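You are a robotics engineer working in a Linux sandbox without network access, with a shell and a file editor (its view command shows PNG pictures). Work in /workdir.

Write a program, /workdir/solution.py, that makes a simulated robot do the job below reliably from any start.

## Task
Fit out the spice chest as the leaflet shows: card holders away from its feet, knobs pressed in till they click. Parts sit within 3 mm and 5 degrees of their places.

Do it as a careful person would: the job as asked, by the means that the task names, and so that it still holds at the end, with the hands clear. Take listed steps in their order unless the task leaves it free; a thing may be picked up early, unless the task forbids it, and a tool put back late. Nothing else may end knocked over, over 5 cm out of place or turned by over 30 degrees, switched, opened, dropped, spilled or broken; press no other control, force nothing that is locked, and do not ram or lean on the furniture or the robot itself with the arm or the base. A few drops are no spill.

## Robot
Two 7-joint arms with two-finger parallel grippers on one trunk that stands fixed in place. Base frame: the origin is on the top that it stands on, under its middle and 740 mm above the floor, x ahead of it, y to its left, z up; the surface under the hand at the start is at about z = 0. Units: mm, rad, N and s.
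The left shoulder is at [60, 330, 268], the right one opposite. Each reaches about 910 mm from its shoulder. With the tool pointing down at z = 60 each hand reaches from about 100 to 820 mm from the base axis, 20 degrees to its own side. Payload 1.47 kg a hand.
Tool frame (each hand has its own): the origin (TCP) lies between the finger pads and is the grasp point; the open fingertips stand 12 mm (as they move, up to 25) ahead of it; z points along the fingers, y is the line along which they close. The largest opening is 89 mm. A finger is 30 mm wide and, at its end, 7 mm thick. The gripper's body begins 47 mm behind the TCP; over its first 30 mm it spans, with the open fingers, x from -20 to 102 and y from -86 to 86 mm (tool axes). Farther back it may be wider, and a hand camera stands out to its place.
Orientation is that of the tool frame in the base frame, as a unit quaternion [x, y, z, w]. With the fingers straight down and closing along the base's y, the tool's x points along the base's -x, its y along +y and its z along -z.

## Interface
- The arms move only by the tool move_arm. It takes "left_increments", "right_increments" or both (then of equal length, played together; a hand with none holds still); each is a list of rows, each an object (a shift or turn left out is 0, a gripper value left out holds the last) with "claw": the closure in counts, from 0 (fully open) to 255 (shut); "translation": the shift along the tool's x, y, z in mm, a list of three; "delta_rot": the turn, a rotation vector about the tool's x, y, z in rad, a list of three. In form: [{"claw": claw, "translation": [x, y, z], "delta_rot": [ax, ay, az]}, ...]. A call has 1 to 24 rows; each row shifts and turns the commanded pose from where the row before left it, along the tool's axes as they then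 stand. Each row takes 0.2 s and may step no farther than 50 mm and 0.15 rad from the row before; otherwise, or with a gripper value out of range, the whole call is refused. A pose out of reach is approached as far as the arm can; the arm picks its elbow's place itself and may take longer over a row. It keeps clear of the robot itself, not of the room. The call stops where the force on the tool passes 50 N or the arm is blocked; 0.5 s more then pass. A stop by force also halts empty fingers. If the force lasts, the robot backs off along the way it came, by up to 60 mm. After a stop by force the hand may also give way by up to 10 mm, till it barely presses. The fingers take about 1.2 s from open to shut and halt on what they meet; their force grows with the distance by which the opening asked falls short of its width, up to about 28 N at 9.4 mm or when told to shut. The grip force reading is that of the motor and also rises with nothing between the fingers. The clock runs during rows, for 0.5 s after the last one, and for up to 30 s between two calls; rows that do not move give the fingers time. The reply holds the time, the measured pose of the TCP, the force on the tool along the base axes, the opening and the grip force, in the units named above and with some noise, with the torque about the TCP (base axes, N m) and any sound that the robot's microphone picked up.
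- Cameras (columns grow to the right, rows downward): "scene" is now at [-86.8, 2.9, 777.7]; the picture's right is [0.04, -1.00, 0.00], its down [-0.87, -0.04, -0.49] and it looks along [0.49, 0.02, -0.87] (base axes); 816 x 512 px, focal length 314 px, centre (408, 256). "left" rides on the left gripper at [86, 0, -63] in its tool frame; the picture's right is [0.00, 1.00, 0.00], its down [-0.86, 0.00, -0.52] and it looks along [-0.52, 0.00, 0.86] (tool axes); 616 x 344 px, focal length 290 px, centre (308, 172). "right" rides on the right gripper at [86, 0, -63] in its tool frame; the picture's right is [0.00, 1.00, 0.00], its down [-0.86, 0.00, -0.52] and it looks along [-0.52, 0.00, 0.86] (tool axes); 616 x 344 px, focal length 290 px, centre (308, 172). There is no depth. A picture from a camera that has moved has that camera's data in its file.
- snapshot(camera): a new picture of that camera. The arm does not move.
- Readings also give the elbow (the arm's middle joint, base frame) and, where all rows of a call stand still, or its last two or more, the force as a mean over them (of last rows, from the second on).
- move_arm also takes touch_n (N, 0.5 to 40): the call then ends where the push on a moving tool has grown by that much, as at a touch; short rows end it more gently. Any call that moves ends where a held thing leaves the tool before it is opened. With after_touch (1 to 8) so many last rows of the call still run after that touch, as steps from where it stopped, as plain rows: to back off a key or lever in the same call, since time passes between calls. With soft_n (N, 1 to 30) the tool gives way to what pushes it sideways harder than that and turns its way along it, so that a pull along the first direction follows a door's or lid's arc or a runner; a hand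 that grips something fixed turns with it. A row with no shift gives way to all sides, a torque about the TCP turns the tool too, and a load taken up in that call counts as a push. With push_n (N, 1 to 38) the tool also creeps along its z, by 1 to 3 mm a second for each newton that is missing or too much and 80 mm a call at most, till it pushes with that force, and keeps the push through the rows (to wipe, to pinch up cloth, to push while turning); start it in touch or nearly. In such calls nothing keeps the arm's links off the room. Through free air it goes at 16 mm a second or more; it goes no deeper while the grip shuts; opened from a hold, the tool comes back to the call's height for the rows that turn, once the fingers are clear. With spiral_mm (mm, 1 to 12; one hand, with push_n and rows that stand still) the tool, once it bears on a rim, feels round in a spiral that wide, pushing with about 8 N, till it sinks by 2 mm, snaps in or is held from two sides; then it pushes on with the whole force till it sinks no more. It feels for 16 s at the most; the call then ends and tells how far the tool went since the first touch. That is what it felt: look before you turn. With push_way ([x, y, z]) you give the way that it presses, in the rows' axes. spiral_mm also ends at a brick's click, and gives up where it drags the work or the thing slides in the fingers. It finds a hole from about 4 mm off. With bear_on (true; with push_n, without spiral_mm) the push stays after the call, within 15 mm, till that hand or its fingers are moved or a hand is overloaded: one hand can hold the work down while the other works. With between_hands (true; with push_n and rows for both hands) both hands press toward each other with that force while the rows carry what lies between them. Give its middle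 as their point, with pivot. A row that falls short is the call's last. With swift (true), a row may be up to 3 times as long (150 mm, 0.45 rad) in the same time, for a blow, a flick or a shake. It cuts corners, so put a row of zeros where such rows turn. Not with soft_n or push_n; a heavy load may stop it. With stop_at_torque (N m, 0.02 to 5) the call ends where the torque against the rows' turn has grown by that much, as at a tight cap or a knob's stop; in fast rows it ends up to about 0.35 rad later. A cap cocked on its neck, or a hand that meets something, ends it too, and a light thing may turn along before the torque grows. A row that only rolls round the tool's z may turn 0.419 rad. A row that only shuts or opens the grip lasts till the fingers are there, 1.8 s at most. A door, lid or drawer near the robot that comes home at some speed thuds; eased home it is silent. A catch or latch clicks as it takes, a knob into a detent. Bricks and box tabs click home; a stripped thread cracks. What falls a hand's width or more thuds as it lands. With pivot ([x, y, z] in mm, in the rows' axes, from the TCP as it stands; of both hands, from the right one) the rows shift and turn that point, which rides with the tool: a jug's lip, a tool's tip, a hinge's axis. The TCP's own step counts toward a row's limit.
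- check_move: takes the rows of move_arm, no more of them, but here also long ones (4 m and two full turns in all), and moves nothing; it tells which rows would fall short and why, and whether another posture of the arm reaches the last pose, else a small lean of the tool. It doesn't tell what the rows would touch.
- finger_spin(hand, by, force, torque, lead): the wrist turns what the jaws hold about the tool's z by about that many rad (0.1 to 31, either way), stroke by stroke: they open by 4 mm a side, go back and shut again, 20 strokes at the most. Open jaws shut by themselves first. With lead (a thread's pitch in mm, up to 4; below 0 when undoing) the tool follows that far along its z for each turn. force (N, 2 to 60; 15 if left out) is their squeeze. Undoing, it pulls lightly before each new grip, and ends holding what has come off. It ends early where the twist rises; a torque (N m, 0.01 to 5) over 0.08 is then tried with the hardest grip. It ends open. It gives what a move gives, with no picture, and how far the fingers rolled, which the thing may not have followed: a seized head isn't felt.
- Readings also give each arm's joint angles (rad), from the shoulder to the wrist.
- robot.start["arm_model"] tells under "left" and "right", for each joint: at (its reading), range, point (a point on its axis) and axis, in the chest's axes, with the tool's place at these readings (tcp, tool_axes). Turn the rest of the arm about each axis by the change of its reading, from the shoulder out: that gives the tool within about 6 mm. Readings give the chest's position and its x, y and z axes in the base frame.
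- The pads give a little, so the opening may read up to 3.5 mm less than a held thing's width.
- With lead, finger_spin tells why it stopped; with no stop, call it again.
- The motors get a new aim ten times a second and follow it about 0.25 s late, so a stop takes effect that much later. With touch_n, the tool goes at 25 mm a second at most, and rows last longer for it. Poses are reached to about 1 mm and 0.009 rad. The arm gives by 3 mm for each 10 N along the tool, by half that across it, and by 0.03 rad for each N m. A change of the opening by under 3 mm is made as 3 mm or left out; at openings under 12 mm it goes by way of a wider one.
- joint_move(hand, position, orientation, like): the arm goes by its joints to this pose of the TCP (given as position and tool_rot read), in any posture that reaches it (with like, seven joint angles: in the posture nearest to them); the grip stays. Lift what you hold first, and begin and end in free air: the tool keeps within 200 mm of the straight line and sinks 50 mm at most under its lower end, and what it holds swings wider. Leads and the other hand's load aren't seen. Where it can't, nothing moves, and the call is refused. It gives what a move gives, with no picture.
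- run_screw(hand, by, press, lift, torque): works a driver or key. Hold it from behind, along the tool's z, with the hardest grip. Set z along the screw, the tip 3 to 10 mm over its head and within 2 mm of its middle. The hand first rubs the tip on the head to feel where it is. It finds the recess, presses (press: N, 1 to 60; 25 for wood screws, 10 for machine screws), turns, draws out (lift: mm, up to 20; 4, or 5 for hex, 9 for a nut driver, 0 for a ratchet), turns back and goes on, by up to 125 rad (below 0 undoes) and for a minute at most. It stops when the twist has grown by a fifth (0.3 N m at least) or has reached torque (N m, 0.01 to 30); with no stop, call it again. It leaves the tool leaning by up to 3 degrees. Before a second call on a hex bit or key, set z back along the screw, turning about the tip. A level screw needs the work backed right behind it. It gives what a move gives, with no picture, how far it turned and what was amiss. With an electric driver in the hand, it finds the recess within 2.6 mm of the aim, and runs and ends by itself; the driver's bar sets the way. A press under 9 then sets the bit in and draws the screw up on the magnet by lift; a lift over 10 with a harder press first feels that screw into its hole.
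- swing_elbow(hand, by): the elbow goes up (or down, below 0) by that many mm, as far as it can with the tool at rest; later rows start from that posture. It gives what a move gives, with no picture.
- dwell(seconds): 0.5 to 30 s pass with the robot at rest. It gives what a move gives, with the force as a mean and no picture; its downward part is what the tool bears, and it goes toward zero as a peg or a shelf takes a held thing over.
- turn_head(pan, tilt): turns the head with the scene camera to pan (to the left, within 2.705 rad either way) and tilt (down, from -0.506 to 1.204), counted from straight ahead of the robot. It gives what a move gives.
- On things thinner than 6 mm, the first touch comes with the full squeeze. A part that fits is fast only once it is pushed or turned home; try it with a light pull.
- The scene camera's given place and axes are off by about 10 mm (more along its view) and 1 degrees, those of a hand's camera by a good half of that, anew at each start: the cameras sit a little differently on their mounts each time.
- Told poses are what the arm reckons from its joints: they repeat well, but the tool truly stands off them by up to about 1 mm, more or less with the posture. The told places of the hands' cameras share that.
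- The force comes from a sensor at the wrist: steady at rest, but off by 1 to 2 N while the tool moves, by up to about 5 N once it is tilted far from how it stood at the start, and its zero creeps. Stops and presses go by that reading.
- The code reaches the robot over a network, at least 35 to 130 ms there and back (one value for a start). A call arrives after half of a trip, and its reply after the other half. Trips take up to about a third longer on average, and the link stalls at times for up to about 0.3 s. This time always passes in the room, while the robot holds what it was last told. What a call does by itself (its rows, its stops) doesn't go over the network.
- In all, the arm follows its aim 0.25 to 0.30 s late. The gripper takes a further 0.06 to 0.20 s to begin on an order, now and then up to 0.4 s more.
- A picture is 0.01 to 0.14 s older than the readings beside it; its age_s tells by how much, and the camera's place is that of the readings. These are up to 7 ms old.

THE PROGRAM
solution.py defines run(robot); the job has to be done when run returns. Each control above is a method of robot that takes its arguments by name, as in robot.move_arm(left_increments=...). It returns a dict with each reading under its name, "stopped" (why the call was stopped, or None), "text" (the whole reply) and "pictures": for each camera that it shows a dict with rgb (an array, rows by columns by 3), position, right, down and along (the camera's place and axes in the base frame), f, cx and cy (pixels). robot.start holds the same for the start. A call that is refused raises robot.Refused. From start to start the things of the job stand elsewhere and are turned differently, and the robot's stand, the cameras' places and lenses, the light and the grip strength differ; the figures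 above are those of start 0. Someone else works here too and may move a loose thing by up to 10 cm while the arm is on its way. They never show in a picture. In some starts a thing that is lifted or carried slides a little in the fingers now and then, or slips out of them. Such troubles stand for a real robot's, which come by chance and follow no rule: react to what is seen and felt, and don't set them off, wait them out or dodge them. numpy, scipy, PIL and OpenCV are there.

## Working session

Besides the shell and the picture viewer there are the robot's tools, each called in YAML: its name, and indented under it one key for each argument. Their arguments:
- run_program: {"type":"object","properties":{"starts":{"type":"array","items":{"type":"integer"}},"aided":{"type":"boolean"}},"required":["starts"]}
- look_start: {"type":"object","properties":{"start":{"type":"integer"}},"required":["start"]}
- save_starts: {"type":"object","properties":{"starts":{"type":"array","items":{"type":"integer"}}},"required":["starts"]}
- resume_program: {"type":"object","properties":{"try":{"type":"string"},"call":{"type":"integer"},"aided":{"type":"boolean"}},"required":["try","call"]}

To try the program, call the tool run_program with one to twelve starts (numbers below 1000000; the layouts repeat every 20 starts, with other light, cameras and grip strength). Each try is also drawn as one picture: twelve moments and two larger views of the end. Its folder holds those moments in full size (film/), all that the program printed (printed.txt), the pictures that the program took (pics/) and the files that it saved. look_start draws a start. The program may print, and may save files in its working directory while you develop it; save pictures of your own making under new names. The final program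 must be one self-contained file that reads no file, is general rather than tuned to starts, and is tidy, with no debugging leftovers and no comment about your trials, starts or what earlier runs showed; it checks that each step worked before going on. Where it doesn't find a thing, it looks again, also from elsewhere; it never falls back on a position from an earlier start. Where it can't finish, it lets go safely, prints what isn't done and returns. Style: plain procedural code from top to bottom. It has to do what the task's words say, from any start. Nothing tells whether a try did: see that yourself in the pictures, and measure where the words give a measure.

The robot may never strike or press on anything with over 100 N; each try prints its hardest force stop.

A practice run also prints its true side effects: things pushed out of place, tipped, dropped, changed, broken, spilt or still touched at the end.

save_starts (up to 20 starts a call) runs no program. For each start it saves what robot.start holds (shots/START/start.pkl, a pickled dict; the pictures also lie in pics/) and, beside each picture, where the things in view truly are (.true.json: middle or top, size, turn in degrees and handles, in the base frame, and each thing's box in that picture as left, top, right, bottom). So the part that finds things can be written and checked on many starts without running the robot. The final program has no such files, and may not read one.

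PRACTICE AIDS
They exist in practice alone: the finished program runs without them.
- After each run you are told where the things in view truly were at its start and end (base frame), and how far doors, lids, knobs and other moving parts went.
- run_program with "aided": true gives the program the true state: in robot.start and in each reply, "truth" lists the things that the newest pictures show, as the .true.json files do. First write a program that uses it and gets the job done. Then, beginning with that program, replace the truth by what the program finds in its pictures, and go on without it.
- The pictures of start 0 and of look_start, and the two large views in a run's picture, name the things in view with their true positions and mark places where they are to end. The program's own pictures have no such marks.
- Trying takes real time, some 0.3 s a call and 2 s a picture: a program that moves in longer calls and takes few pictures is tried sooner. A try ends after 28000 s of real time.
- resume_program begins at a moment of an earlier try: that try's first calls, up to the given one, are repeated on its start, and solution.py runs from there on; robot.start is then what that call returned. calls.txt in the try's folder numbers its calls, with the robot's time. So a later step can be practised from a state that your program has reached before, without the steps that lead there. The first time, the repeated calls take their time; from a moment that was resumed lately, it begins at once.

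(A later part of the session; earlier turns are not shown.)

```bash
cd /workdir && cat src/3_motion.py src/4_vision.py
```

```text
# ---------------------------------------------------------------- moving

def order(control, **arguments):
    """Calls a control and keeps its readings."""
    reply = getattr(S["robot"], control)(**arguments)
    S["reply"] = reply
    S["clicks"] += any(word in str(reply.get("heard")) for word in ("snap", "click"))
    for thing in THINGS:
        if thing["hand"]:
            thing["pose"] = tool(thing["hand"]) @ thing["held"]
    if reply["stopped"] and "as was asked" not in reply["stopped"]: log("   STOP:", reply["stopped"][:130]) #D
    return reply


def tool(hand):
    T = shift(*S["reply"][hand + "_position"])
    T[:3, :3] = Rotation.from_quat(S["reply"][hand + "_tool_rot"]).as_matrix()
    return T


def joints(hand):
    return np.array(S["reply"][hand + "_joint angles"])


def opening(hand):
    return S["reply"][hand + "_grip_width"]


def force(hand):
    return np.array(S["reply"].get(hand + "_mean force", S["reply"][hand + "_contact_force"]))


def load_of(hand):
    return next((thing for thing in THINGS if thing["hand"] == hand), None)


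def check_load(hand):
    thing = load_of(hand)
    if thing and ("left the tool" in (S["reply"]["stopped"] or "") or opening(hand) < 2):
        thing["hand"] = None
        raise Lost(f"the {thing['kind']} slipped out of the fingers")


def between(A, B, pace=45.0):
    """Poses on the straight way from A to B, each no more than one row from the last."""
    spin = rotation_vector(inv(A) @ B)
    count = int(max(apart(A, B)[0] / pace, np.linalg.norm(spin) / 0.14)) + 1
    way = []
    for share in np.arange(1, count + 1) / count:
        way.append(A @ twist(np.r_[0, 0, 0, spin * share]))
        way[-1][:3, 3] = A[:3, 3] + (B - A)[:3, 3] * share
    return way


def glide(hand, *poses, pace=30.0, rest=0, **options):
    """Moves the tool straight through the poses. Gives the reason why it stopped short, if it did."""
    way = [S["aim"][hand]]
    for pose in poses:
        way += between(way[-1], pose, pace)
    steps = [inv(a) @ b for a, b in zip(way, way[1:])] + [np.eye(4)] * rest
    rows = [{"translation": step[:3, 3].tolist(), "delta_rot": rotation_vector(step).tolist()} for step in steps]
    for first in range(0, len(rows), 24):
        stopped = order("move_arm", **{hand + "_increments": rows[first:first + 24]}, **options)["stopped"]
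        S["aim"][hand] = tool(hand) if stopped or "soft_n" in options else way[-1]
        check_load(hand)
        if stopped:
            return stopped
    return None


def set_fingers(hand, width):
    claw = int(np.clip(round((OPEN - width) / 0.349), 0, 255))
    order("move_arm", **{hand + "_increments": [{"claw": claw}]})


def posture_costs(hand, q, good, solids):
    """What speaks against each posture: things near the arm, joint limits, a stretched or folded arm, a straight wrist."""
    arm, costs = S["arms"][hand], np.full(len(q), np.inf)
    if good.any():
        q = q[good]
        gap = clearance(arm_balls(arm, q)[1], solids)
        spare = np.minimum(q - arm["range"][:, 0], arm["range"][:, 1] - q).min(1)
        excess = np.array([0.4 - spare, 0.95 - q[:, 3], q[:, 3] - 2.7, 0.45 - np.abs(q[:, 5])])
        costs[good] = np.where(gap > 12, 2 * (1 - gap / 60) ** 2, np.inf) + [6, 4, 6, 6] @ excess.clip(0)
    return costs


def reach(hand, goals, solids):
    """The best posture for each tool pose and its cost, which is infinite where there is none."""
    best, costs = np.zeros((len(goals), 7)), np.full(len(goals), np.inf)
    for swivel in (0.0, 0.5, -0.5, 1.0, -1.0):
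        todo = np.flatnonzero(costs > abs(swivel) + 0.3)
        if len(todo):
            q, good = postures(S["arms"][hand], goals[todo], swivel)
            cost = abs(swivel) + posture_costs(hand, q, good, solids)
            better = cost < costs[todo]
            best[todo[better]], costs[todo[better]] = q[better], cost[better]
    return best, costs


def route(hand, goal):
    """Postures that lead to the goal posture with the arm, the hand and its load clear of everything."""
    arm, solids, start = S["arms"][hand], obstacles(hand, other=joints(OTHER[hand])), joints(hand)
    balls, load = hand_balls(opening(hand)), load_of(hand)
    if load:
        balls = np.vstack([balls, part_balls(load["kind"], load["held"])])

    def bodies(q):
        T, links = arm_balls(arm, q)
        return links, carried(T, balls)

    def fitting(q, margin):
        """Which postures keep the margin. Near an end of the way that has less, it is enough to draw off."""
        good = np.ones(len(q), bool)
        for body, end, room in zip(bodies(q), ends, rooms):
            moved = np.linalg.norm(body[:, None, :, :3] - end[..., :3], axis=3)
            body[..., 3] += np.minimum((room[:, None] + 0.1 * moved).min(1), margin)
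            good &= clearance(body, solids, 1) > 0
        return good

    @functools.cache
    def free(a, b):
        q = np.linspace(nodes[a], nodes[b], int(np.abs((nodes[b] - nodes[a]) * sway).max() / 0.03) + 4)
        return fitting(q[2::7], margin).all() and fitting(q, margin).all()

    ends, sway = bodies(np.array([start, goal])), np.array([1, 1, 1, 1, 0.5, 0.5, 0.3])
    rooms = [clearance(end, solids, 23) - 3 for end in ends]
    chance = np.random.default_rng(0)
    for margin, count in ((30, 0), (30, 150), (12, 400)):
        vias = (start + (goal - start) * chance.uniform(-0.3, 1.3, (count, 1)).clip(0, 1)
                + chance.normal(0, sway, (count, 7)) * chance.choice([0.12, 0.3, 0.6], (count, 1)))
        vias = vias[((vias > arm["range"][:, 0] + 0.12) & (vias < arm["range"][:, 1] - 0.12)).all(1) & (vias[:, 3] > 0.7)]
        vias = vias[(forward(arm, vias)[0][:, 2, 2] < -0.2) & fitting(vias, margin + 5)]
        nodes = np.vstack([start, goal, vias])
        lengths = np.linalg.norm(nodes[:, None] - nodes, axis=2) + 0.5
        free.cache_clear()
        for _ in range(2 * count + 1):
            after, way = dijkstra(lengths, indices=1, return_predecessors=True)[1], [0]
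            while after[way[-1]] >= 0:
                way.append(after[way[-1]])
            blocked = next((step for step in zip(way, way[1:]) if not free(*step)), None)
            if not blocked:
                break
            lengths[blocked] = lengths[blocked[::-1]] = np.inf
        if not blocked and way[-1] == 1:
            return nodes[way]
    raise Trouble("no free way for the arm")


def legs(arm, a, b):
    """Splits a swing until the tool keeps close to the straight line in each piece."""
    path = forward(arm, np.linspace(a, b, 9))[0][:, :3, 3]
    bow = path - np.linspace(path[0], path[-1], 9)
    if np.abs(b - a)[:6].max() < 1.2 and abs(b - a)[6] < 2.8 and np.abs(bow).max() < 80 and bow[:, 2].min() > -25:
        return [b]
    return legs(arm, a, (a + b) / 2) + legs(arm, (a + b) / 2, b)


def in_posture(hand, q):
    """Whether every link of the arm is about where these joint angles put it."""
    wanted, found = arm_balls(S["arms"][hand], [q, joints(hand)])[1]
    return np.linalg.norm(wanted - found, axis=1).max() < 30 and abs(joints(hand) - q)[4:].max() < 0.5


def travel(hand, goal, pose=None):
    """Swings the arm to a posture; pose is the exact tool pose that it stands for."""
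    arm = S["arms"][hand]
    for _ in range(4):
        way = route(hand, goal)
        stops = [q for a, b in zip(way, way[1:]) for q in legs(arm, a, b)]
        for q in stops:
            T = pose if pose is not None and q is stops[-1] else forward(arm, q)[0][0]
            try:
                stopped = order("joint_move", hand=hand, position=T[:3, 3].tolist(), like=q.tolist(),
                                orientation=Rotation.from_matrix(T[:3, :3]).as_quat().tolist())["stopped"]
            except S["robot"].Refused as refusal:
                log("   refused", str(refusal)[:200], q) #D
                raise Trouble(f"the {hand} arm cannot swing there") from refusal
            S["aim"][hand] = tool(hand) if stopped else T
            check_load(hand)
            if stopped:
                raise Trouble(f"the {hand} arm met something")
            if not in_posture(hand, q):
                log("   posture off", joints(hand) - q, q) #D
                break
        else:
            return
    raise Trouble(f"the {hand} arm does not take the posture")


def go(hand, pose):
    """Brings the tool to a pose by a free way, with the other arm parked."""
    q, cost = reach(hand, pose[None], obstacles(hand))
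    if not np.isfinite(cost[0]):
        raise Trouble("out of reach")
    park(OTHER[hand])
    travel(hand, q[0], pose)


def park(hand):
    if not in_posture(hand, PARKED):
        travel(hand, PARKED)


# ---------------------------------------------------------------- fitting models to pictures

COLOURS = (None, "grey", "white", "wood", "dark", "red", "other")
PLANAR = np.array([15, 15, 1e-3, 1e-5, 1e-5, 0.2])   # how far a standing thing's pose may give in a fit


def ramp(value, zero, one):
    return np.clip((value - zero) / (one - zero), 0, 1)


def camera_pose(shot):
    return frame_of(shot["position"], [shot["right"], shot["down"], shot["along"]])


def picture_from(camera, shot):
    """A picture with its camera's pose, its edges and how well each pixel matches each colour."""
    told = tool(camera) @ S["eye"][camera] if camera in HANDS else camera_pose(shot)
    rgb = cv2.GaussianBlur(np.asarray(shot["rgb"], np.float32), (0, 0), 0.7)
    value = rgb.mean(2)
    warm, yellow = np.log((rgb[..., 0] + 4) / (rgb[..., 1] + 4)), np.log((rgb[..., 1] + 4) / (rgb[..., 2] + 4))
    grey = (np.abs(warm - 0.04) < 0.14) & (np.abs(yellow - 0.04) < 0.14) & (value > 60) & (value < 200)
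    cast = [np.median(np.r_[part[grey][::5], np.full(500, usual)]) for part, usual in ((warm, 0.09), (yellow, 0.1), (value, 130))]
    warm, yellow, light = warm - cast[0], yellow - cast[1], value / cast[2]
    hue, strength = np.degrees(np.arctan2(yellow, warm)), np.hypot(warm, yellow)
    colours = [np.zeros_like(value),
               ramp(strength, 0.2, 0.1),
               ramp(strength, 0.25, 0.15) * ramp(light, 1.1, 1.3),
               np.maximum(ramp(strength, 0.08, 0.16) * ramp(hue, 42, 52) * ramp(hue, 120, 100),
                          ramp(light, 1.25, 1.4) * ramp(yellow - warm, 0.03, 0.08)),
               ramp(strength, 0.1, 0.22) * ramp(hue, 18, 28) * ramp(hue, 62, 50) * ramp(light, 1.05, 0.8),
               ramp(strength, 0.22, 0.36) * ramp(hue, 36, 29) * ramp(hue, -10, 0) * ramp(light, 0.2, 0.3),
               np.maximum(ramp(strength, 0.15, 0.25), ramp(light, 1.3, 1.45))]
    across, down = (cv2.Sobel(rgb, cv2.CV_32F, *way, scale=0.125) for way in ((1, 0), (0, 1)))
    slopes = np.dstack([(across * across).sum(2), 2 * (across * down).sum(2), (down * down).sum(2)])
    slopes /= (slopes[..., 0] + slopes[..., 2] + (0.05 * (value + 40)) ** 2)[..., None]
    picture = {"camera": camera, "told": told, "pose": told @ twist(S["mount"][camera]), "f": shot["f"], "rgb": rgb,
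               "centre": np.array([shot["cx"], shot["cy"]]) - 0.5, "colours": np.dstack(colours), "slopes": slopes}
    if camera in HANDS:
        picture["robot"] = hand_solids(camera)[:4] + hand_solids(OTHER[camera])
    else:
        picture["robot"] = [solid(np.eye(4), (-90, 30, -25, 25, 0, 280))] + [
            solid(shift(*ball[:3]), (0,) * 6, 0.9 * ball[3]) for hand in HANDS for ball in robot_balls(hand, joints(hand))]
    return picture


def look(camera):
    return picture_from(camera, S["robot"].snapshot(camera=camera)["pictures"][camera])


def hand_solids(hand):
    """What a hand hides in a picture: its fingers, then its body and its camera."""
    tip, half = tip_reach(opening(hand)), opening(hand) / 2
    boxes = [(-16, 16, *sorted((side * (half + 1), side * (half + thick))), -47, tip - back)
             for side in (-1, 1) for thick, back in ((7, 0), (14, 11))]
    boxes += [(-14, 14, -half - 48, half + 48, -70, tip - 48), (-45, 45, -55, 55, -260, -47), (45, 113, -17, 17, -115, -65)]
    return [solid(tool(hand), box, 1.5) for box in boxes]


def pixels(picture, points):
    """Where points in the camera's axes show in its picture."""
    return points[..., :2] / np.maximum(points[..., 2:], 1) * picture["f"] + picture["centre"]


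def within(picture, at, border=3):
    return ((at >= border) & (at <= np.array(picture["rgb"].shape[1::-1]) - 1 - border)).all(-1)


def sample(image, at, way=cv2.INTER_LINEAR):
    at = at.astype(np.float32)
    return cv2.remap(image, at[..., 0], at[..., 1], way, borderMode=cv2.BORDER_REPLICATE)


def unhidden(eye, points, solids, grow=0.0):
    """Which points the eye sees past the solids."""
    clear = np.ones(len(points), bool)
    if not len(points):
        return clear
    middle = points.mean(0)
    spread = np.linalg.norm(points - middle, axis=1).max()
    sight = np.linspace(eye, middle, 12)
    for into, half, radius in solids:
        half = half + radius + grow - 0.05
        if np.linalg.norm(np.maximum(np.abs(apply(into, sight)) - half, 0), axis=1).min() < spread + 50:
            start = apply(into, eye)
            way = apply(into, points) - start + 1e-9
            one, other = (-half - start) / way, (half - start) / way
            enter, leave = np.minimum(one, other).max(1), np.maximum(one, other).min(1)
            clear &= (enter >= leave) | (enter > 1) | (leave < 0)
    return clear


def hiders(picture, without=None):
    return picture["robot"] + [one for thing in THINGS if thing is not without and thing["kind"] != "clutter"
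                               for one in solids_of(thing["kind"], thing["pose"])]


@functools.cache
def box_model(kind):
    """Points on a shape's edges with their directions, and points on its skin with their colours."""
    boxes = SHAPES[kind]
    low, high = (np.array([box[first:6:2] for box in boxes], float) for first in (0, 1))
    size = np.linalg.norm(high.max(0) - low.min(0))

    def colour_at(points):
        found = np.zeros(len(points), int)
        for box, a, b in zip(boxes, low, high):
            found[((points > a) & (points < b)).all(1)] = COLOURS.index(box[6])
        return found

    def spaced(a, b, step):
        count = max(round((b - a) / step), 1)
        return a + (np.arange(count) + 0.5) * (b - a) / count

    edges, skin = [], []
    for (box, a, b), axis in itertools.product(zip(boxes, low, high), range(3)):
        along, u, v = np.roll(np.eye(3), -axis, 0) * [[1], [0.1], [0.1]]
        grid = [spaced(a[i], b[i], size / 55) if i == axis else (a[i], b[i]) for i in range(3)]
        points = np.array(list(itertools.product(*grid)))
        q = [colour_at(points + s * u + t * v) for s in (-1, 1) for t in (-1, 1)]
        flat = ((q[0] == q[1]) & (q[2] == q[3])) | ((q[0] == q[2]) & (q[1] == q[3]))
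        edges += [np.r_[point, along] for point in points[~flat]]
        grid = [(a[i], b[i]) if i == axis else spaced(a[i], b[i], size / 9) for i in range(3)]
        points = np.array(list(itertools.product(*grid)))
        bare = colour_at(points + 0.1 * along) * colour_at(points - 0.1 * along) == 0
        skin += [np.r_[point, COLOURS.index(box[6])] for point in points[bare]]
    for x, y, z, radius in BORES.get(kind, []):
        edges += [(x + radius * np.cos(t), y + radius * np.sin(t), z, -np.sin(t), np.cos(t), 0) for t in np.arange(16) * np.pi / 8]
    skin = np.array(skin)
    if kind in DRAWERS:
        card = DEPTHS[kind] / 2 - 8.7
        skin = skin[(skin[:, 2] < 0) | (np.abs(skin[:, 0]) > 15) | (np.abs(skin[:, 1] - card) > 6)]
        skin = np.vstack([skin, [(x, card + y, 1, COLOURS.index("white")) for x in range(-10, 11, 4) for y in (-1.5, 1.5)]])
    return np.unique(np.round(edges, 3), axis=0), skin


@functools.cache
def knob_model():
    """A grid of points on the knob with their normals."""
    length = np.r_[0, np.cumsum(np.linalg.norm(np.diff(KNOB, axis=0), axis=1))]
    line = np.column_stack([np.interp(np.arange(0, length[-1], 0.5), length, column) for column in KNOB.T])
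    dz, dr = unit(np.gradient(line, axis=0)).T
    angle = np.arange(48) * np.pi / 24

    def turned(z, r):
        return np.dstack([np.outer(r, np.cos(angle)), np.outer(r, np.sin(angle)), np.outer(z, np.ones(48))])

    return turned(*line.T), turned(-dr, dz)


# Points on the outline of the open fingers, with its direction there, in tool axes.
FINGER_EDGES = np.array([point for s in (-1, 1) for point in (
    [(x, 44.4 * s, 10.2, 1, 0, 0) for x in range(-11, 12)] + [(-14.5, 44.4 * s, z, 0, 0, 1) for z in range(-16, 9)]
    + [(15.8, 51.4 * s, z / 2, 0, 0, 1) for z in range(4, 17)] + [(14.2, y / 4 * s, 10.85, 0, 1, 0) for y in range(188, 200)])])


def outward(kind, eye):
    """The edges and the skin of a shape that face an eye, all in the shape's axes."""
    if kind == "fingers":
        return FINGER_EDGES, None
    if kind != "knob":
        own = [solid(np.eye(4), box) for box in SHAPES[kind]]
        return [part[unhidden(eye, part[:, :3], own)] for part in box_model(kind)]
    points, normals = knob_model()
    facing = ((eye - points) * normals).sum(2) > 0
    rim = (facing != np.roll(facing, 1, 1)) | (facing != np.vstack([facing[:1], facing[:-1]]))
    rays = unit(points[rim] - eye)
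    probes = (points[rim] + 0.5 * normals[rim])[:, None] + np.arange(-25.0, 25)[:, None] * rays[:, None]
    free = (np.hypot(probes[..., 0], probes[..., 1]) >= np.interp(probes[..., 2], *KNOB.T)).all(1)
    skin = 0.8 * points[::3, ::4][facing[::3, ::4]] + [0, 0, 2]
    return (np.hstack([points[rim], unit(np.cross(normals[rim], rays))])[free],
            np.c_[skin, np.full(len(skin), COLOURS.index("dark"))])


def image_normals(picture, seen, edges):
    at = pixels(picture, apply(seen, edges[:, :3]))
    along = unit(pixels(picture, apply(seen, edges[:, :3] + 0.1 * edges[:, 3:])) - at)
    return at, np.c_[-along[:, 1], along[:, 0]]


def scores(picture, kind, pose, solids, shifts=np.zeros((1, 3))):
    """How well edges and colours match with the shape at each shift from the pose, and how much of it shows."""
    eye, seen = picture["pose"][:3, 3], inv(picture["pose"]) @ pose
    total, shown = 1, 0
    for part in outward(kind, apply(inv(pose), eye)):
        part = part[::len(part) // 130 + 1] if len(shifts) > 1 else part
        at = pixels(picture, apply(seen, part[:, :3]) + (shifts @ picture["pose"][:3, :3])[:, None])
        shows = within(picture, at) & unhidden(eye, apply(pose, part[:, :3]), solids)
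        column, row = np.where(shows, np.moveaxis(at, 2, 0) + 0.5, 0).astype(int)
        if part.shape[1] == 6:
            x, y = image_normals(picture, seen, part)[1].T
            match = (picture["slopes"][row, column] * np.c_[x * x, x * y, y * y]).sum(2)
        else:
            match = picture["colours"][row, column, part[:, 3].astype(int)]
        total *= np.sqrt(np.where(shows, match, 0.4).mean(1).clip(0))
        shown += 0.5 * shows.mean(1)
    return total, shown


def search(picture, kind, poses, span, solids, plane=np.eye(3)[:2]):
    """The best match among the poses, each shifted by up to span in a plane: its score and pose."""
    best = (0.0, poses[0])
    for pose in poses:
        step = max(1.5 * np.linalg.norm(pose[:3, 3] - picture["pose"][:3, 3]) / picture["f"], span / 12)
        steps = np.arange(-round(span / step), round(span / step) + 1) * step
        shifts = np.array(list(itertools.product(steps, steps))) @ plane
        match = scores(picture, kind, pose, solids, shifts)[0]
        if match.max() > best[0]:
            best = (match.max(), shift(*shifts[match.argmax()]) @ pose)
    return best


def edge_near(picture, at, normals, width):
    """The nearest clear edge across each point: its offset in pixels, and whether there is one."""
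    steps = np.arange(-width - 1, width + 1.01, 0.5)
    profile = sample(picture["rgb"], at[:, None] + steps[:, None] * normals[:, None], cv2.INTER_CUBIC)
    slope = np.linalg.norm(profile[:, 2:] - profile[:, :-2], axis=2)
    before, peak, after = slope[:, :-2], slope[:, 1:-1], slope[:, 2:]
    merit = np.where((peak >= before) & (peak > after), peak * np.exp(-(steps[2:-2] / width) ** 2), 0)
    pick = np.arange(len(at)), merit.argmax(1)
    offset = steps[2:-2][pick[1]] + 0.25 * (before - after)[pick] / np.minimum((before - 2 * peak + after)[pick], -1e-6)
    return offset, (merit[pick] > 0) & (peak[pick] > 0.035 * (profile.mean((1, 2)) + 60))


def fit(views, give, widths=(4, 2.5, 1.5, 1.5)):
    """Adjusts parameters, each free by about its give, until the shapes' edges lie on those of the pictures.

    A view is a picture, a kind, the solids that may hide it, and its pose in the camera's axes as a function
    of the parameters. Gives the parameters and the share of the edge points that were found in place.
    """
    x = np.zeros(len(give))
    for width in widths:
        pairs, count = [], 0
        for picture, kind, solids, seen in views:
            T = seen(x)
            edges = outward(kind, inv(T)[:3, 3])[0]
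            at, normals = image_normals(picture, T, edges)
            shows = within(picture, at) & unhidden(picture["pose"][:3, 3], apply(picture["pose"] @ T, edges[:, :3]), solids)
            if shows.any():
                edges, at, normals, count = edges[shows], at[shows], normals[shows], count + shows.sum()
                offset, found = edge_near(picture, at, normals, width * (3 if kind == "fingers" else 1))
                pairs.append((picture, seen, edges[found, :3], normals[found], ((at * normals).sum(1) + offset)[found]))
        if not pairs:
            return x, 0.0

        def misses(y):
            return np.concatenate([(pixels(picture, apply(seen(y), points)) * normals).sum(1) - where
                                   for picture, seen, points, normals, where in pairs])

        miss = misses(x)
        J = np.column_stack([(misses(x + 1e-3 * nudge) - miss) * 1e3 for nudge in np.diag(give)])
        step = np.zeros(len(x))
        for _ in range(6):
            weight = 1 / (1 + ((miss + J @ step) / (0.25 * width)) ** 2)
            step = -np.linalg.solve(J.T @ (weight[:, None] * J) + np.eye(len(x)), J.T @ (weight * miss) + x / give)
        x = x + step * give
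    S["last fit"] = pairs, x #D
    return x, (np.abs(miss + J @ step) < 0.8).sum() / count


def nudged(pose, step):
    """The pose moved by a step along, and turned about, the room's axes through its own origin."""
    T = twist(np.r_[0, 0, 0, step[3:]]) @ pose
    T[:3, 3] = pose[:3, 3] + step[:3]
    return T


def refine(picture, kind, pose, solids, give=PLANAR, **options):
    into = inv(picture["pose"])
    x, share = fit([(picture, kind, solids, lambda x: into @ nudged(pose, x))], give, **options)
    return nudged(pose, x), share


def match_near(picture, kind, poses, span, solids):
    """Searches coarsely, then finely, then fits. Gives the score, how much shows, and the pose."""
    pose = search(picture, kind, poses, span, solids)[1]
    pose = search(picture, kind, turns(pose, range(-6, 7, 2)), 5, solids)[1]
    pose = refine(picture, kind, pose, solids)[0]
    score, shown = scores(picture, kind, pose, solids)
    return score[0], shown[0], pose


def patches(picture, colour, height, size, solids, least=0.45):
    """Places at a height where a patch of about this size and colour shows that nothing known accounts for."""
    step = max(size / 8, 2.5)
    grid = np.dstack(np.meshgrid(np.arange(-100, 1100, step), np.arange(-750, 750, step), [height])).astype(float)
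    at = pixels(picture, apply(inv(picture["pose"]), grid))
    match = sample(np.ascontiguousarray(picture["colours"][..., COLOURS.index(colour)]), at) * within(picture, at)
    match[match > 0] *= unhidden(picture["pose"][:3, 3], grid[match > 0], solids, 3.0)
    match = cv2.GaussianBlur(match, (0, 0), 0.3 * size / step, borderType=cv2.BORDER_CONSTANT)
    tops = (match >= cv2.dilate(match, np.ones((7, 7)))) & (match > least)
    return grid[tops][np.argsort(-match[tops])]


def turns(pose, degrees):
    return [nudged(pose, np.radians([0, 0, 0, 0, 0, angle])) for angle in degrees]
```

```bash
cd /workdir && cat src/5_finding.py
```

```text
# ---------------------------------------------------------------- finding things

FIXTURES = ("chest", "back board", "leaflet", "rack", "block")
HEAD_VIEWS = ((0.0, 1.0), (0.6, 1.0), (-0.6, 1.0), (0.0, 0.7))
LOOSE = np.array([6, 6, 4, 0.02, 0.02, 0.05])   # how far a pose may give where the camera is in doubt
SURE = 0.62                                     # the least score of a true match


def view_of(point, distance, hands=HANDS, earlier=(), without=None, across=None, slope=60):
    """Takes a hand picture of a point from about this slope, from another side than the earlier pictures.

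    If asked, it looks across a given direction. The other arm parks, unless it holds a part.
    """
    leans = [(0, 0), (20, 0), (-20, 0), (0, 20), (0, -20), (30, 0), (30, 25), (30, -25), (-40, 0), (0, 40), (0, -40), (-80, 0)]
    options = []
    for hand in hands:
        eye, busy = S["eye"][hand] @ twist(S["mount"][hand]), load_of(OTHER[hand])
        poses = np.array([turn("z", yaw) @ turn("y", pitch) @ turn("x", roll) @ DOWN
                          for yaw in range(0, 360, 30) for pitch, roll in leans])
        poses[:, :3, 3] = point - apply(poses @ eye, [[0, 0, distance]])[:, 0]
        cameras, solids = poses @ eye, obstacles(hand, other=joints(OTHER[hand]) if busy else PARKED)
        q, cost = reach(hand, poses, solids)
        cost[clearance(carried(poses, hand_balls(opening(hand))), solids) < 25] = np.inf
        cost += (np.maximum(np.abs(np.degrees(np.arcsin(-cameras[:, 2, 2])) - slope) - 8, 0) / 10
                 + 0.15 * np.abs(q - joints(hand)).max(1) + 1.5 * (1 + poses[:, 2, 2]))
        for picture in earlier:
            cost += 4 * np.exp(-np.linalg.norm(rotation_vector(inv(picture["pose"]) @ cameras), axis=1) ** 2)
        if across is not None:
            cost += 4 * (unit(cameras[:, :2, 2]) @ across[:2]) ** 2
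        around = point + 12 * np.array([[1, 0, 0], [-1, 0, 0], [0, 1, 0], [0, -1, 0]])
        screens = hiders({"robot": hand_solids(OTHER[hand]) if busy else []}, without)
        for k in np.argsort(cost)[:30]:
            hidden = 1 - unhidden(cameras[k, :3, 3], around, screens).mean()
            options.append((cost[k] + 4 * hidden, hand, q[k], poses[k]))
    for cost, hand, q, pose in sorted(options, key=lambda option: option[0])[:4]:
        if np.isfinite(cost):
            with contextlib.suppress(Trouble):
                if not load_of(OTHER[hand]):
                    park(OTHER[hand])
                travel(hand, q, pose)
                return look(hand)
            log("   view failed") #D
    raise Trouble("no view of that place")


def head_view(pan, tilt):
    for hand in HANDS:
        park(hand)
    order("turn_head", pan=pan, tilt=tilt)
    return look("scene")


def near(places, point, distance):
    return [place for place in places if np.linalg.norm(place[:2] - point[:2]) < distance]


def find_fixture(picture, kind):
    """Looks for the chest, or for one of the things that stand round it. Gives score, share shown and pose."""
    solids = hiders(picture)
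    chest = next((thing["pose"] for thing in of_kind("chest")), None)
    if kind == "chest":
        places = near(patches(picture, "dark", 60, 130, solids), np.zeros(2), 750)[:3]
        guesses = [(turns(shift(*place[:2]), range(0, 180, 10)), 36) for place in places]
    elif kind == "back board":
        guesses = [([chest @ turn("z", side) @ shift(y=y) for y in range(350, 700, 100)], 60) for side in (0, 90, 180, 270)]
    elif kind == "leaflet":
        stands = [board["pose"] @ shift(x, -250) @ turn("x", 62) for board in of_kind("back board") for x in range(-240, 241, 120)]
        guesses = [(turns(stand, range(-15, 16, 3)), 66) for stand in stands]
    else:
        kind, height, size = ("full rack", 30, 120) if kind == "rack" else (kind, 18, 70)
        places = near(patches(picture, "wood", height, size, solids), chest[:3, 3], 500)[:8]
        guesses = [(turns(shift(*place[:2]), heading(chest) + np.array([0, 90])), 0.45 * size) for place in places]
    matches = [match_near(picture, kind, poses, span, solids) for poses, span in guesses]
    return max(matches, key=lambda match: match[0], default=(0.0, 0.0, None))


def note_fixtures(picture):
    for kind in FIXTURES:
        if not of_kind(kind) and (kind == "chest" or of_kind("chest")):
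            score, shown, pose = find_fixture(picture, kind)
            log("fixture", kind, score, shown, None if pose is None else (pose[:3, 3], round(heading(pose), 1))) #D
            if score > (0.5 if kind in ("leaflet", "back board") else SURE + 0.05):
                new_thing(kind, pose)
                for y in RACK_SLOTS * (kind == "rack"):
                    new_thing("short divider", pose @ shift(0, y, RIM))


def along_sight(picture, place, height):
    """The point at a height that shows where the place does."""
    eye = picture["pose"][:3, 3]
    return eye + (place - eye) * (eye[2] - height) / (eye[2] - place[2])


def floors(picture, place, height):
    """The heights of the tops on which a thing of this height may lie, on the line of sight to a place."""
    found = [0.0]
    for kind, top in (("chest", RIM), ("block", 18.0), ("rack", 6.0)):
        for thing in of_kind(kind):
            x, y, _ = apply(inv(thing["pose"]), along_sight(picture, place, top + height))
            left, right, front, back = SHAPES[kind][0][:4]
            found += [top] * bool(left < x < right and front < y < back)
    return found


def recognise(picture, kinds, place, span, solids, rests):
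    """Matches for a part of these kinds with its middle in line with a place: score, pose and kind of each."""
    found = []
    for kind in kinds:
        rounds = []
        for rest in [resting(kind, tipped) for tipped in RESTS[kind][rests]]:
            height, sector = apply(rest, MIDDLE[kind])[2], 90 if kind == "knob" else 180
            for floor, first in itertools.product(floors(picture, place, height), range(0, 360, sector)):
                spot = shift(*along_sight(picture, place, floor + height)[:2], floor)
                rounds.append([spot @ turn("z", yaw) @ rest for yaw in range(first, first + sector, 12)])
        for block in of_kind("block") * (kind == "knob"):
            rounds += [[block["pose"] @ shift(*hole)] for hole in BLOCK_HOLES
                       if near([apply(block["pose"], hole)], along_sight(picture, place, 32), span + 6)]
        for poses in rounds:
            score, _, pose = match_near(picture, kind, poses, span if len(poses) > 1 else 4, solids)
            found.append((score - oddness(kind, pose), pose, kind))
    return found


def oddness(kind, pose):
    """A match must be clearly better to count for a part that lies in an unusual way."""
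    return 0.0 if pose[2, 2] > 0.1 else 0.08 if kind == "knob" else 0.03


def likeliest(matches):
    return max(matches, key=lambda match: match[0], default=(0.0, None, None))


def note_parts(picture, kinds, around=None):
    """Adds the parts of these kinds that the picture shows and that are not known yet.

    Without a place to look round, it looks only for parts that lie in the usual way.
    """
    solids, chest = hiders(picture), of_kind("chest")[0]["pose"][:3, 3]
    if "knob" in kinds:
        places = list(patches(picture, "dark", 10, 18, solids, 0.35))
        places += [apply(block["pose"], hole) + KNOB_HEAD * UP for block in of_kind("block") for hole in BLOCK_HOLES]
        if around is not None and near([around], chest, 170):
            places += near(patches(picture, "dark", RIM + 10, 18, solids), chest, 110)
        tries = [(place, 6, slice(1 if around is None else None)) for place in places]
    else:
        tries = [(place - 33 * UP, 14, slice(1)) for place in patches(picture, "red", 70, 45, solids, 0.35) if kinds == DRAWERS]
        if around is not None:
            places = sorted(patches(picture, "other", 25, 60, solids, 0.4), key=lambda place: np.linalg.norm(place - around))
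            tries += [(place, 24, slice(None)) for place in near(places, around, 400)[:5]]
    robot = obstacles("left")[1:4]
    for place, span, rests in [one for one in tries if near([one[0]], chest, 620) and clearance_of(one[0], robot) > 40][:30]:
        solids = hiders(picture)
        if unhidden(picture["pose"][:3, 3], place[None], solids)[0] and not near(S["blanks"], place, 2.5 * span):
            score, pose, kind = likeliest(recognise(picture, kinds, place, span, solids, rests))
            if score > 0.55: log("   part?", kind, score, place, pose[:3, 3], pose[2, :3]) #D
            if score > SURE:
                new_thing(kind, pose)["score"] = score


def clearance_of(point, solids):
    return clearance(np.r_[point, 0][None, None], solids, 200)[0]


def note_clutter(picture):
    """Takes whatever else is big and stands near the work for an obstacle."""
    forget(*of_kind("clutter"))
    for place in near(patches(picture, "other", 0, 80, hiders(picture), 0.6), of_kind("chest")[0]["pose"][:3, 3], 800):
        new_thing("clutter", shift(*along_sight(picture, place, 45)[:2]))


def locate_chest(picture, pose, span, heights=(0, 3, -3, 6, -6)):
    """Where the chest seems to be in one picture: the share of its edges that were found, and its pose."""
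    solids = hiders(picture, of_kind("chest")[0])
    best = (0.0, pose)
    for height in heights:
        if best[0] < 0.8:
            guess = match_near(picture, "chest", [raised(pose, height)], span, solids)[2]
            best = max(best, refine(picture, "chest", guess, solids, LOOSE)[::-1], key=lambda match: match[0])
    return best


def correct_camera(camera, pictures, poses, free):
    """Finds how a camera really sits on its mount, from the chest, which seemed to be at the poses, and the fingers.

    The unknowns are the mount, the chest's pose and, for each picture, the arm's small error.
    """
    chest, count = of_kind("chest")[0], len(pictures)
    give = np.r_[np.array([5, 5, 6, 0.012, 0.012, 0.012]) * (1 if camera in HANDS else 1.8), free,
                 np.tile([0.2, 0.2, 0.2, 0.0006, 0.0006, 0.0006], count)]
    corners = list(itertools.product((-98, 98), (-65, 71), (0, RIM)))

    def seen(k, x):
        return inv(pictures[k]["told"] @ twist(x[:6] + x[12 + 6 * k:18 + 6 * k])) @ nudged(chest["pose"], x[6:12])

    def misses(x):
        return np.concatenate([x] + [(pixels(picture, apply(seen(k, x * give), corners))
                                      - pixels(picture, apply(inv(picture["pose"]) @ poses[k], corners))).ravel() * 2
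                                     for k, picture in enumerate(pictures)])

    rough = least_squares(misses, np.zeros(len(give)), loss="soft_l1", max_nfev=30).x * give
    views = [(picture, "chest", hiders(picture, chest), lambda x, k=k: seen(k, rough + x)) for k, picture in enumerate(pictures)]
    if camera in HANDS:
        views += [(picture, "fingers", [], lambda x: inv(S["eye"][camera] @ twist((rough + x)[:6]))) for picture in pictures]
    x, share = fit(views, give, (4, 3, 2.5, 2, 1.5))
    log("camera", camera, (rough + x)[:6] * [1, 1, 1, 100, 100, 100], "chest", (rough + x)[6:12] * [1, 1, 1, 57, 57, 57], "share", share) #D
    S["mount"][camera], chest["pose"] = (rough + x)[:6], nudged(chest["pose"], (rough + x)[6:12])


def calibrate(hand, first):
    """Looks at the chest from several sides. The first hand to do so also tells at which end its feet are."""
    chest, pictures, matches = of_kind("chest")[0], [], []
    flips = [np.eye(4), shift(y=6) @ turn("z", 180)][:1 + first]
    for distance in (280, 240, 240, 240, 280, 320, 260):
        if len(matches) < 4:
            pictures.append(view_of(apply(chest["pose"], [0, 0, 60]), distance, [hand], pictures, chest))
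            found = [locate_chest(pictures[-1], chest["pose"] @ flip, 30) for flip in flips]
            log("   chest view", hand, np.array([f[0] for f in found])) #D
            if max(share for share, _ in found) > 0.65:
                matches.append((pictures[-1], found))
    if len(matches) < 2:
        raise Trouble(f"the {hand} hand's camera does not show the chest")
    way = int(np.argmax(np.sum([[share for share, _ in found] for _, found in matches], 0)))
    chest["pose"] = chest["pose"] @ flips[way]
    correct_camera(hand, [picture for picture, _ in matches], [found[way][1] for _, found in matches],
                   PLANAR if first else PLANAR / 25)


def read_rack():
    """Tells which divider stands in each slot of the rack, and which way round."""
    rack, pictures = of_kind("rack")[0], []
    ways = (("long divider", 0), ("short divider", 0), ("short divider", 180))
    dividers = of_kind(*DIVIDERS)
    votes, fits = np.zeros((len(dividers), 3)), [(0.0, thing["pose"]) for thing in dividers]
    while len(pictures) < 2 or (len(pictures) < 4 and np.diff(np.sort(votes))[:, 1].min() < 0.08):
        pictures.append(view_of(apply(rack["pose"], [0, 0, 40]), 250, HANDS, pictures, rack, rack["pose"][:3, 0]))
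        for k, thing in enumerate(dividers):
            solids = hiders(pictures[-1], thing)
            found = [match_near(pictures[-1], kind, turns(thing["pose"], [angle]), 16, solids) + (angle,) for kind, angle in ways]
            score, _, pose, angle = max(found, key=lambda match: match[0])
            thing["pose"] = pose @ turn("z", -angle)
            fits[k] = max(fits[k], (score, thing["pose"]), key=lambda match: match[0])
            votes[k] += [scores(pictures[-1], kind, thing["pose"] @ turn("z", angle), solids)[0][0] for kind, angle in ways]
    log("rack", votes.ravel() / len(pictures)) #D
    for thing, vote, (score, pose) in zip(dividers, votes, fits):
        kind, angle = ways[vote.argmax()]
        thing.update(kind=kind, pose=pose @ turn("z", angle), sure=True)
        if score < SURE:
            forget(thing)


def survey():
    """Finds the chest and all round it, and learns how the cameras sit."""
    pictures = []
    for pan, tilt in HEAD_VIEWS:
        if len(of_kind(*FIXTURES)) < len(FIXTURES):
            pictures.append(head_view(pan, tilt))
            note_fixtures(pictures[-1])
    if not of_kind("chest"):
        raise Trouble("no chest in sight")
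    chest = of_kind("chest")[0]
    for k, hand in enumerate(sorted(HANDS, key=lambda hand: apart(chest["pose"], shift(*S["arms"][hand]["shoulder"]))[0])):
        calibrate(hand, k == 0)
    picture = head_view(*HEAD_VIEWS[0])
    correct_camera("scene", [picture], [locate_chest(picture, chest["pose"], 36)[1]], PLANAR / 100)
    THINGS[:] = [chest]
    for picture in [picture] + pictures:
        picture["pose"] = picture["told"] @ twist(S["mount"]["scene"])
        note_fixtures(picture)


def glance(kinds):
    """Brings the list of the loose parts up to date from a picture of the whole bench."""
    S["bench"] = picture = head_view(*HEAD_VIEWS[0])
    for thing in loose(*DRAWERS, "knob"):
        solids = hiders(picture, thing)
        score, shown, _ = match_near(picture, thing["kind"], [thing["pose"]], 4, solids)
        if score < SURE - 0.05 and shown > 0.7:
            log("   gone", thing["kind"], score, shown, thing["pose"][:3, 3]) #D
            forget(thing)
    for group in (DRAWERS, ("knob",)):
        known = [thing for thing in of_kind(*group) if thing["done"] or thing["score"] > 0.72]
        if len(known) < sum(COUNTS[kind] for kind in group) and (group == DRAWERS or group == kinds):
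            note_parts(picture, group)
    note_clutter(picture)


def agreement(pictures, thing, kind, pose):
    """How well a pose matches all the pictures that show it."""
    solids = [hiders(picture, thing) for picture in pictures]
    return np.average([search(picture, kind, [pose], 3, screens)[0] for picture, screens in zip(pictures, solids)],
                      weights=[0.05 + scores(picture, kind, pose, screens)[1][0] for picture, screens in zip(pictures, solids)])


def inspect(thing):
    """Takes a close look at a loose part, in doubt from several sides, and corrects what is known of it."""
    kinds = DRAWERS if thing["kind"] in DRAWERS else (thing["kind"],)
    pictures, found, best = [], [], (thing["score"], thing["pose"], thing["kind"])
    for enough in (0.8, 0.74, 0):
        try:
            pictures.append(view_of(middle_of(thing), 150 if "knob" in kinds else 210, HANDS, pictures, thing, slope=68))
        except Trouble:
            break
        for rests in (slice(1), slice(1, None)):
            if likeliest(found)[0] < 0.8 or rests.start is None:
                found += recognise(pictures[-1], kinds, middle_of(thing), 20, hiders(pictures[-1], thing), rests)
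        found = sorted(found, key=lambda match: -match[0])[:8]
        best = likeliest([(agreement(pictures, thing, kind, pose) - oddness(kind, pose), pose, kind) for _, pose, kind in found])
        log("inspect", thing["kind"], "->", best[2], best[0], likeliest(found)[0], best[1][:3, 3], best[1][2, :3], round(heading(best[1]))) #D
        if best[0] > enough or best[0] < SURE - 0.06:
            break
    if best[0] > SURE + 0.04:
        thing.update(score=best[0], pose=best[1], kind=best[2], sure=True)
    else:
        S["blanks"].append(middle_of(thing))
        forget(thing)
    return thing["sure"]


def searching_views(around):
    """Pictures of the bench, first with the head, then with the hands, beginning where the head cannot see."""
    chest = of_kind("chest")[0]["pose"][:3, 3]
    spots = np.array(list(itertools.product(range(0, 950, 25), range(-600, 601, 25), [10.0])))
    room = clearance(np.c_[spots, np.zeros(len(spots))][:, None], obstacles("left")[1:])
    spots = spots[(room > 12) & (np.linalg.norm(spots - chest, axis=1) < 600)]
    for board in of_kind("back board"):
        spots = spots[apply(inv(board["pose"]), spots)[:, 1] < 0]

    def shown(picture):
        return (within(picture, pixels(picture, apply(inv(picture["pose"]), spots)), 25)
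                & unhidden(picture["pose"][:3, 3], spots, hiders(picture), 8.0))

    picture, S["blanks"] = head_view(*HEAD_VIEWS[0]), []
    spots = spots[np.argsort(np.linalg.norm(spots - around, axis=1) + 250 * shown(picture))]
    yield picture
    for _ in range(16):
        if len(spots):
            try:
                picture = view_of(spots[0], 280, slope=70)
            except Trouble:
                spots = spots[np.linalg.norm(spots - spots[0], axis=1) > 80]
                continue
            far = np.linalg.norm(spots - picture["pose"][:3, 3], axis=1) > 450
            spots = spots[(far | ~shown(picture)) & (np.linalg.norm(spots - spots[0], axis=1) > 30)]
            yield picture


def find(kind):
    """A loose part of this kind, seen from close by. Searches the bench if none is known."""
    kinds = DRAWERS if kind in DRAWERS else (kind,)
    around = S.get("last seen", of_kind("chest")[0]["pose"][:3, 3])
    views = searching_views(around)
    while True:
        for thing in sorted(loose(*kinds), key=lambda thing: (thing["kind"] != kind, thing["fails"], -thing["score"])):
            if (thing["sure"] or inspect(thing)) and thing["kind"] == kind:
                return thing
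        picture = next(views, None)
        if picture is None:
            raise Trouble(f"no {kind} is to be found")
        note_parts(picture, kinds, around)
```

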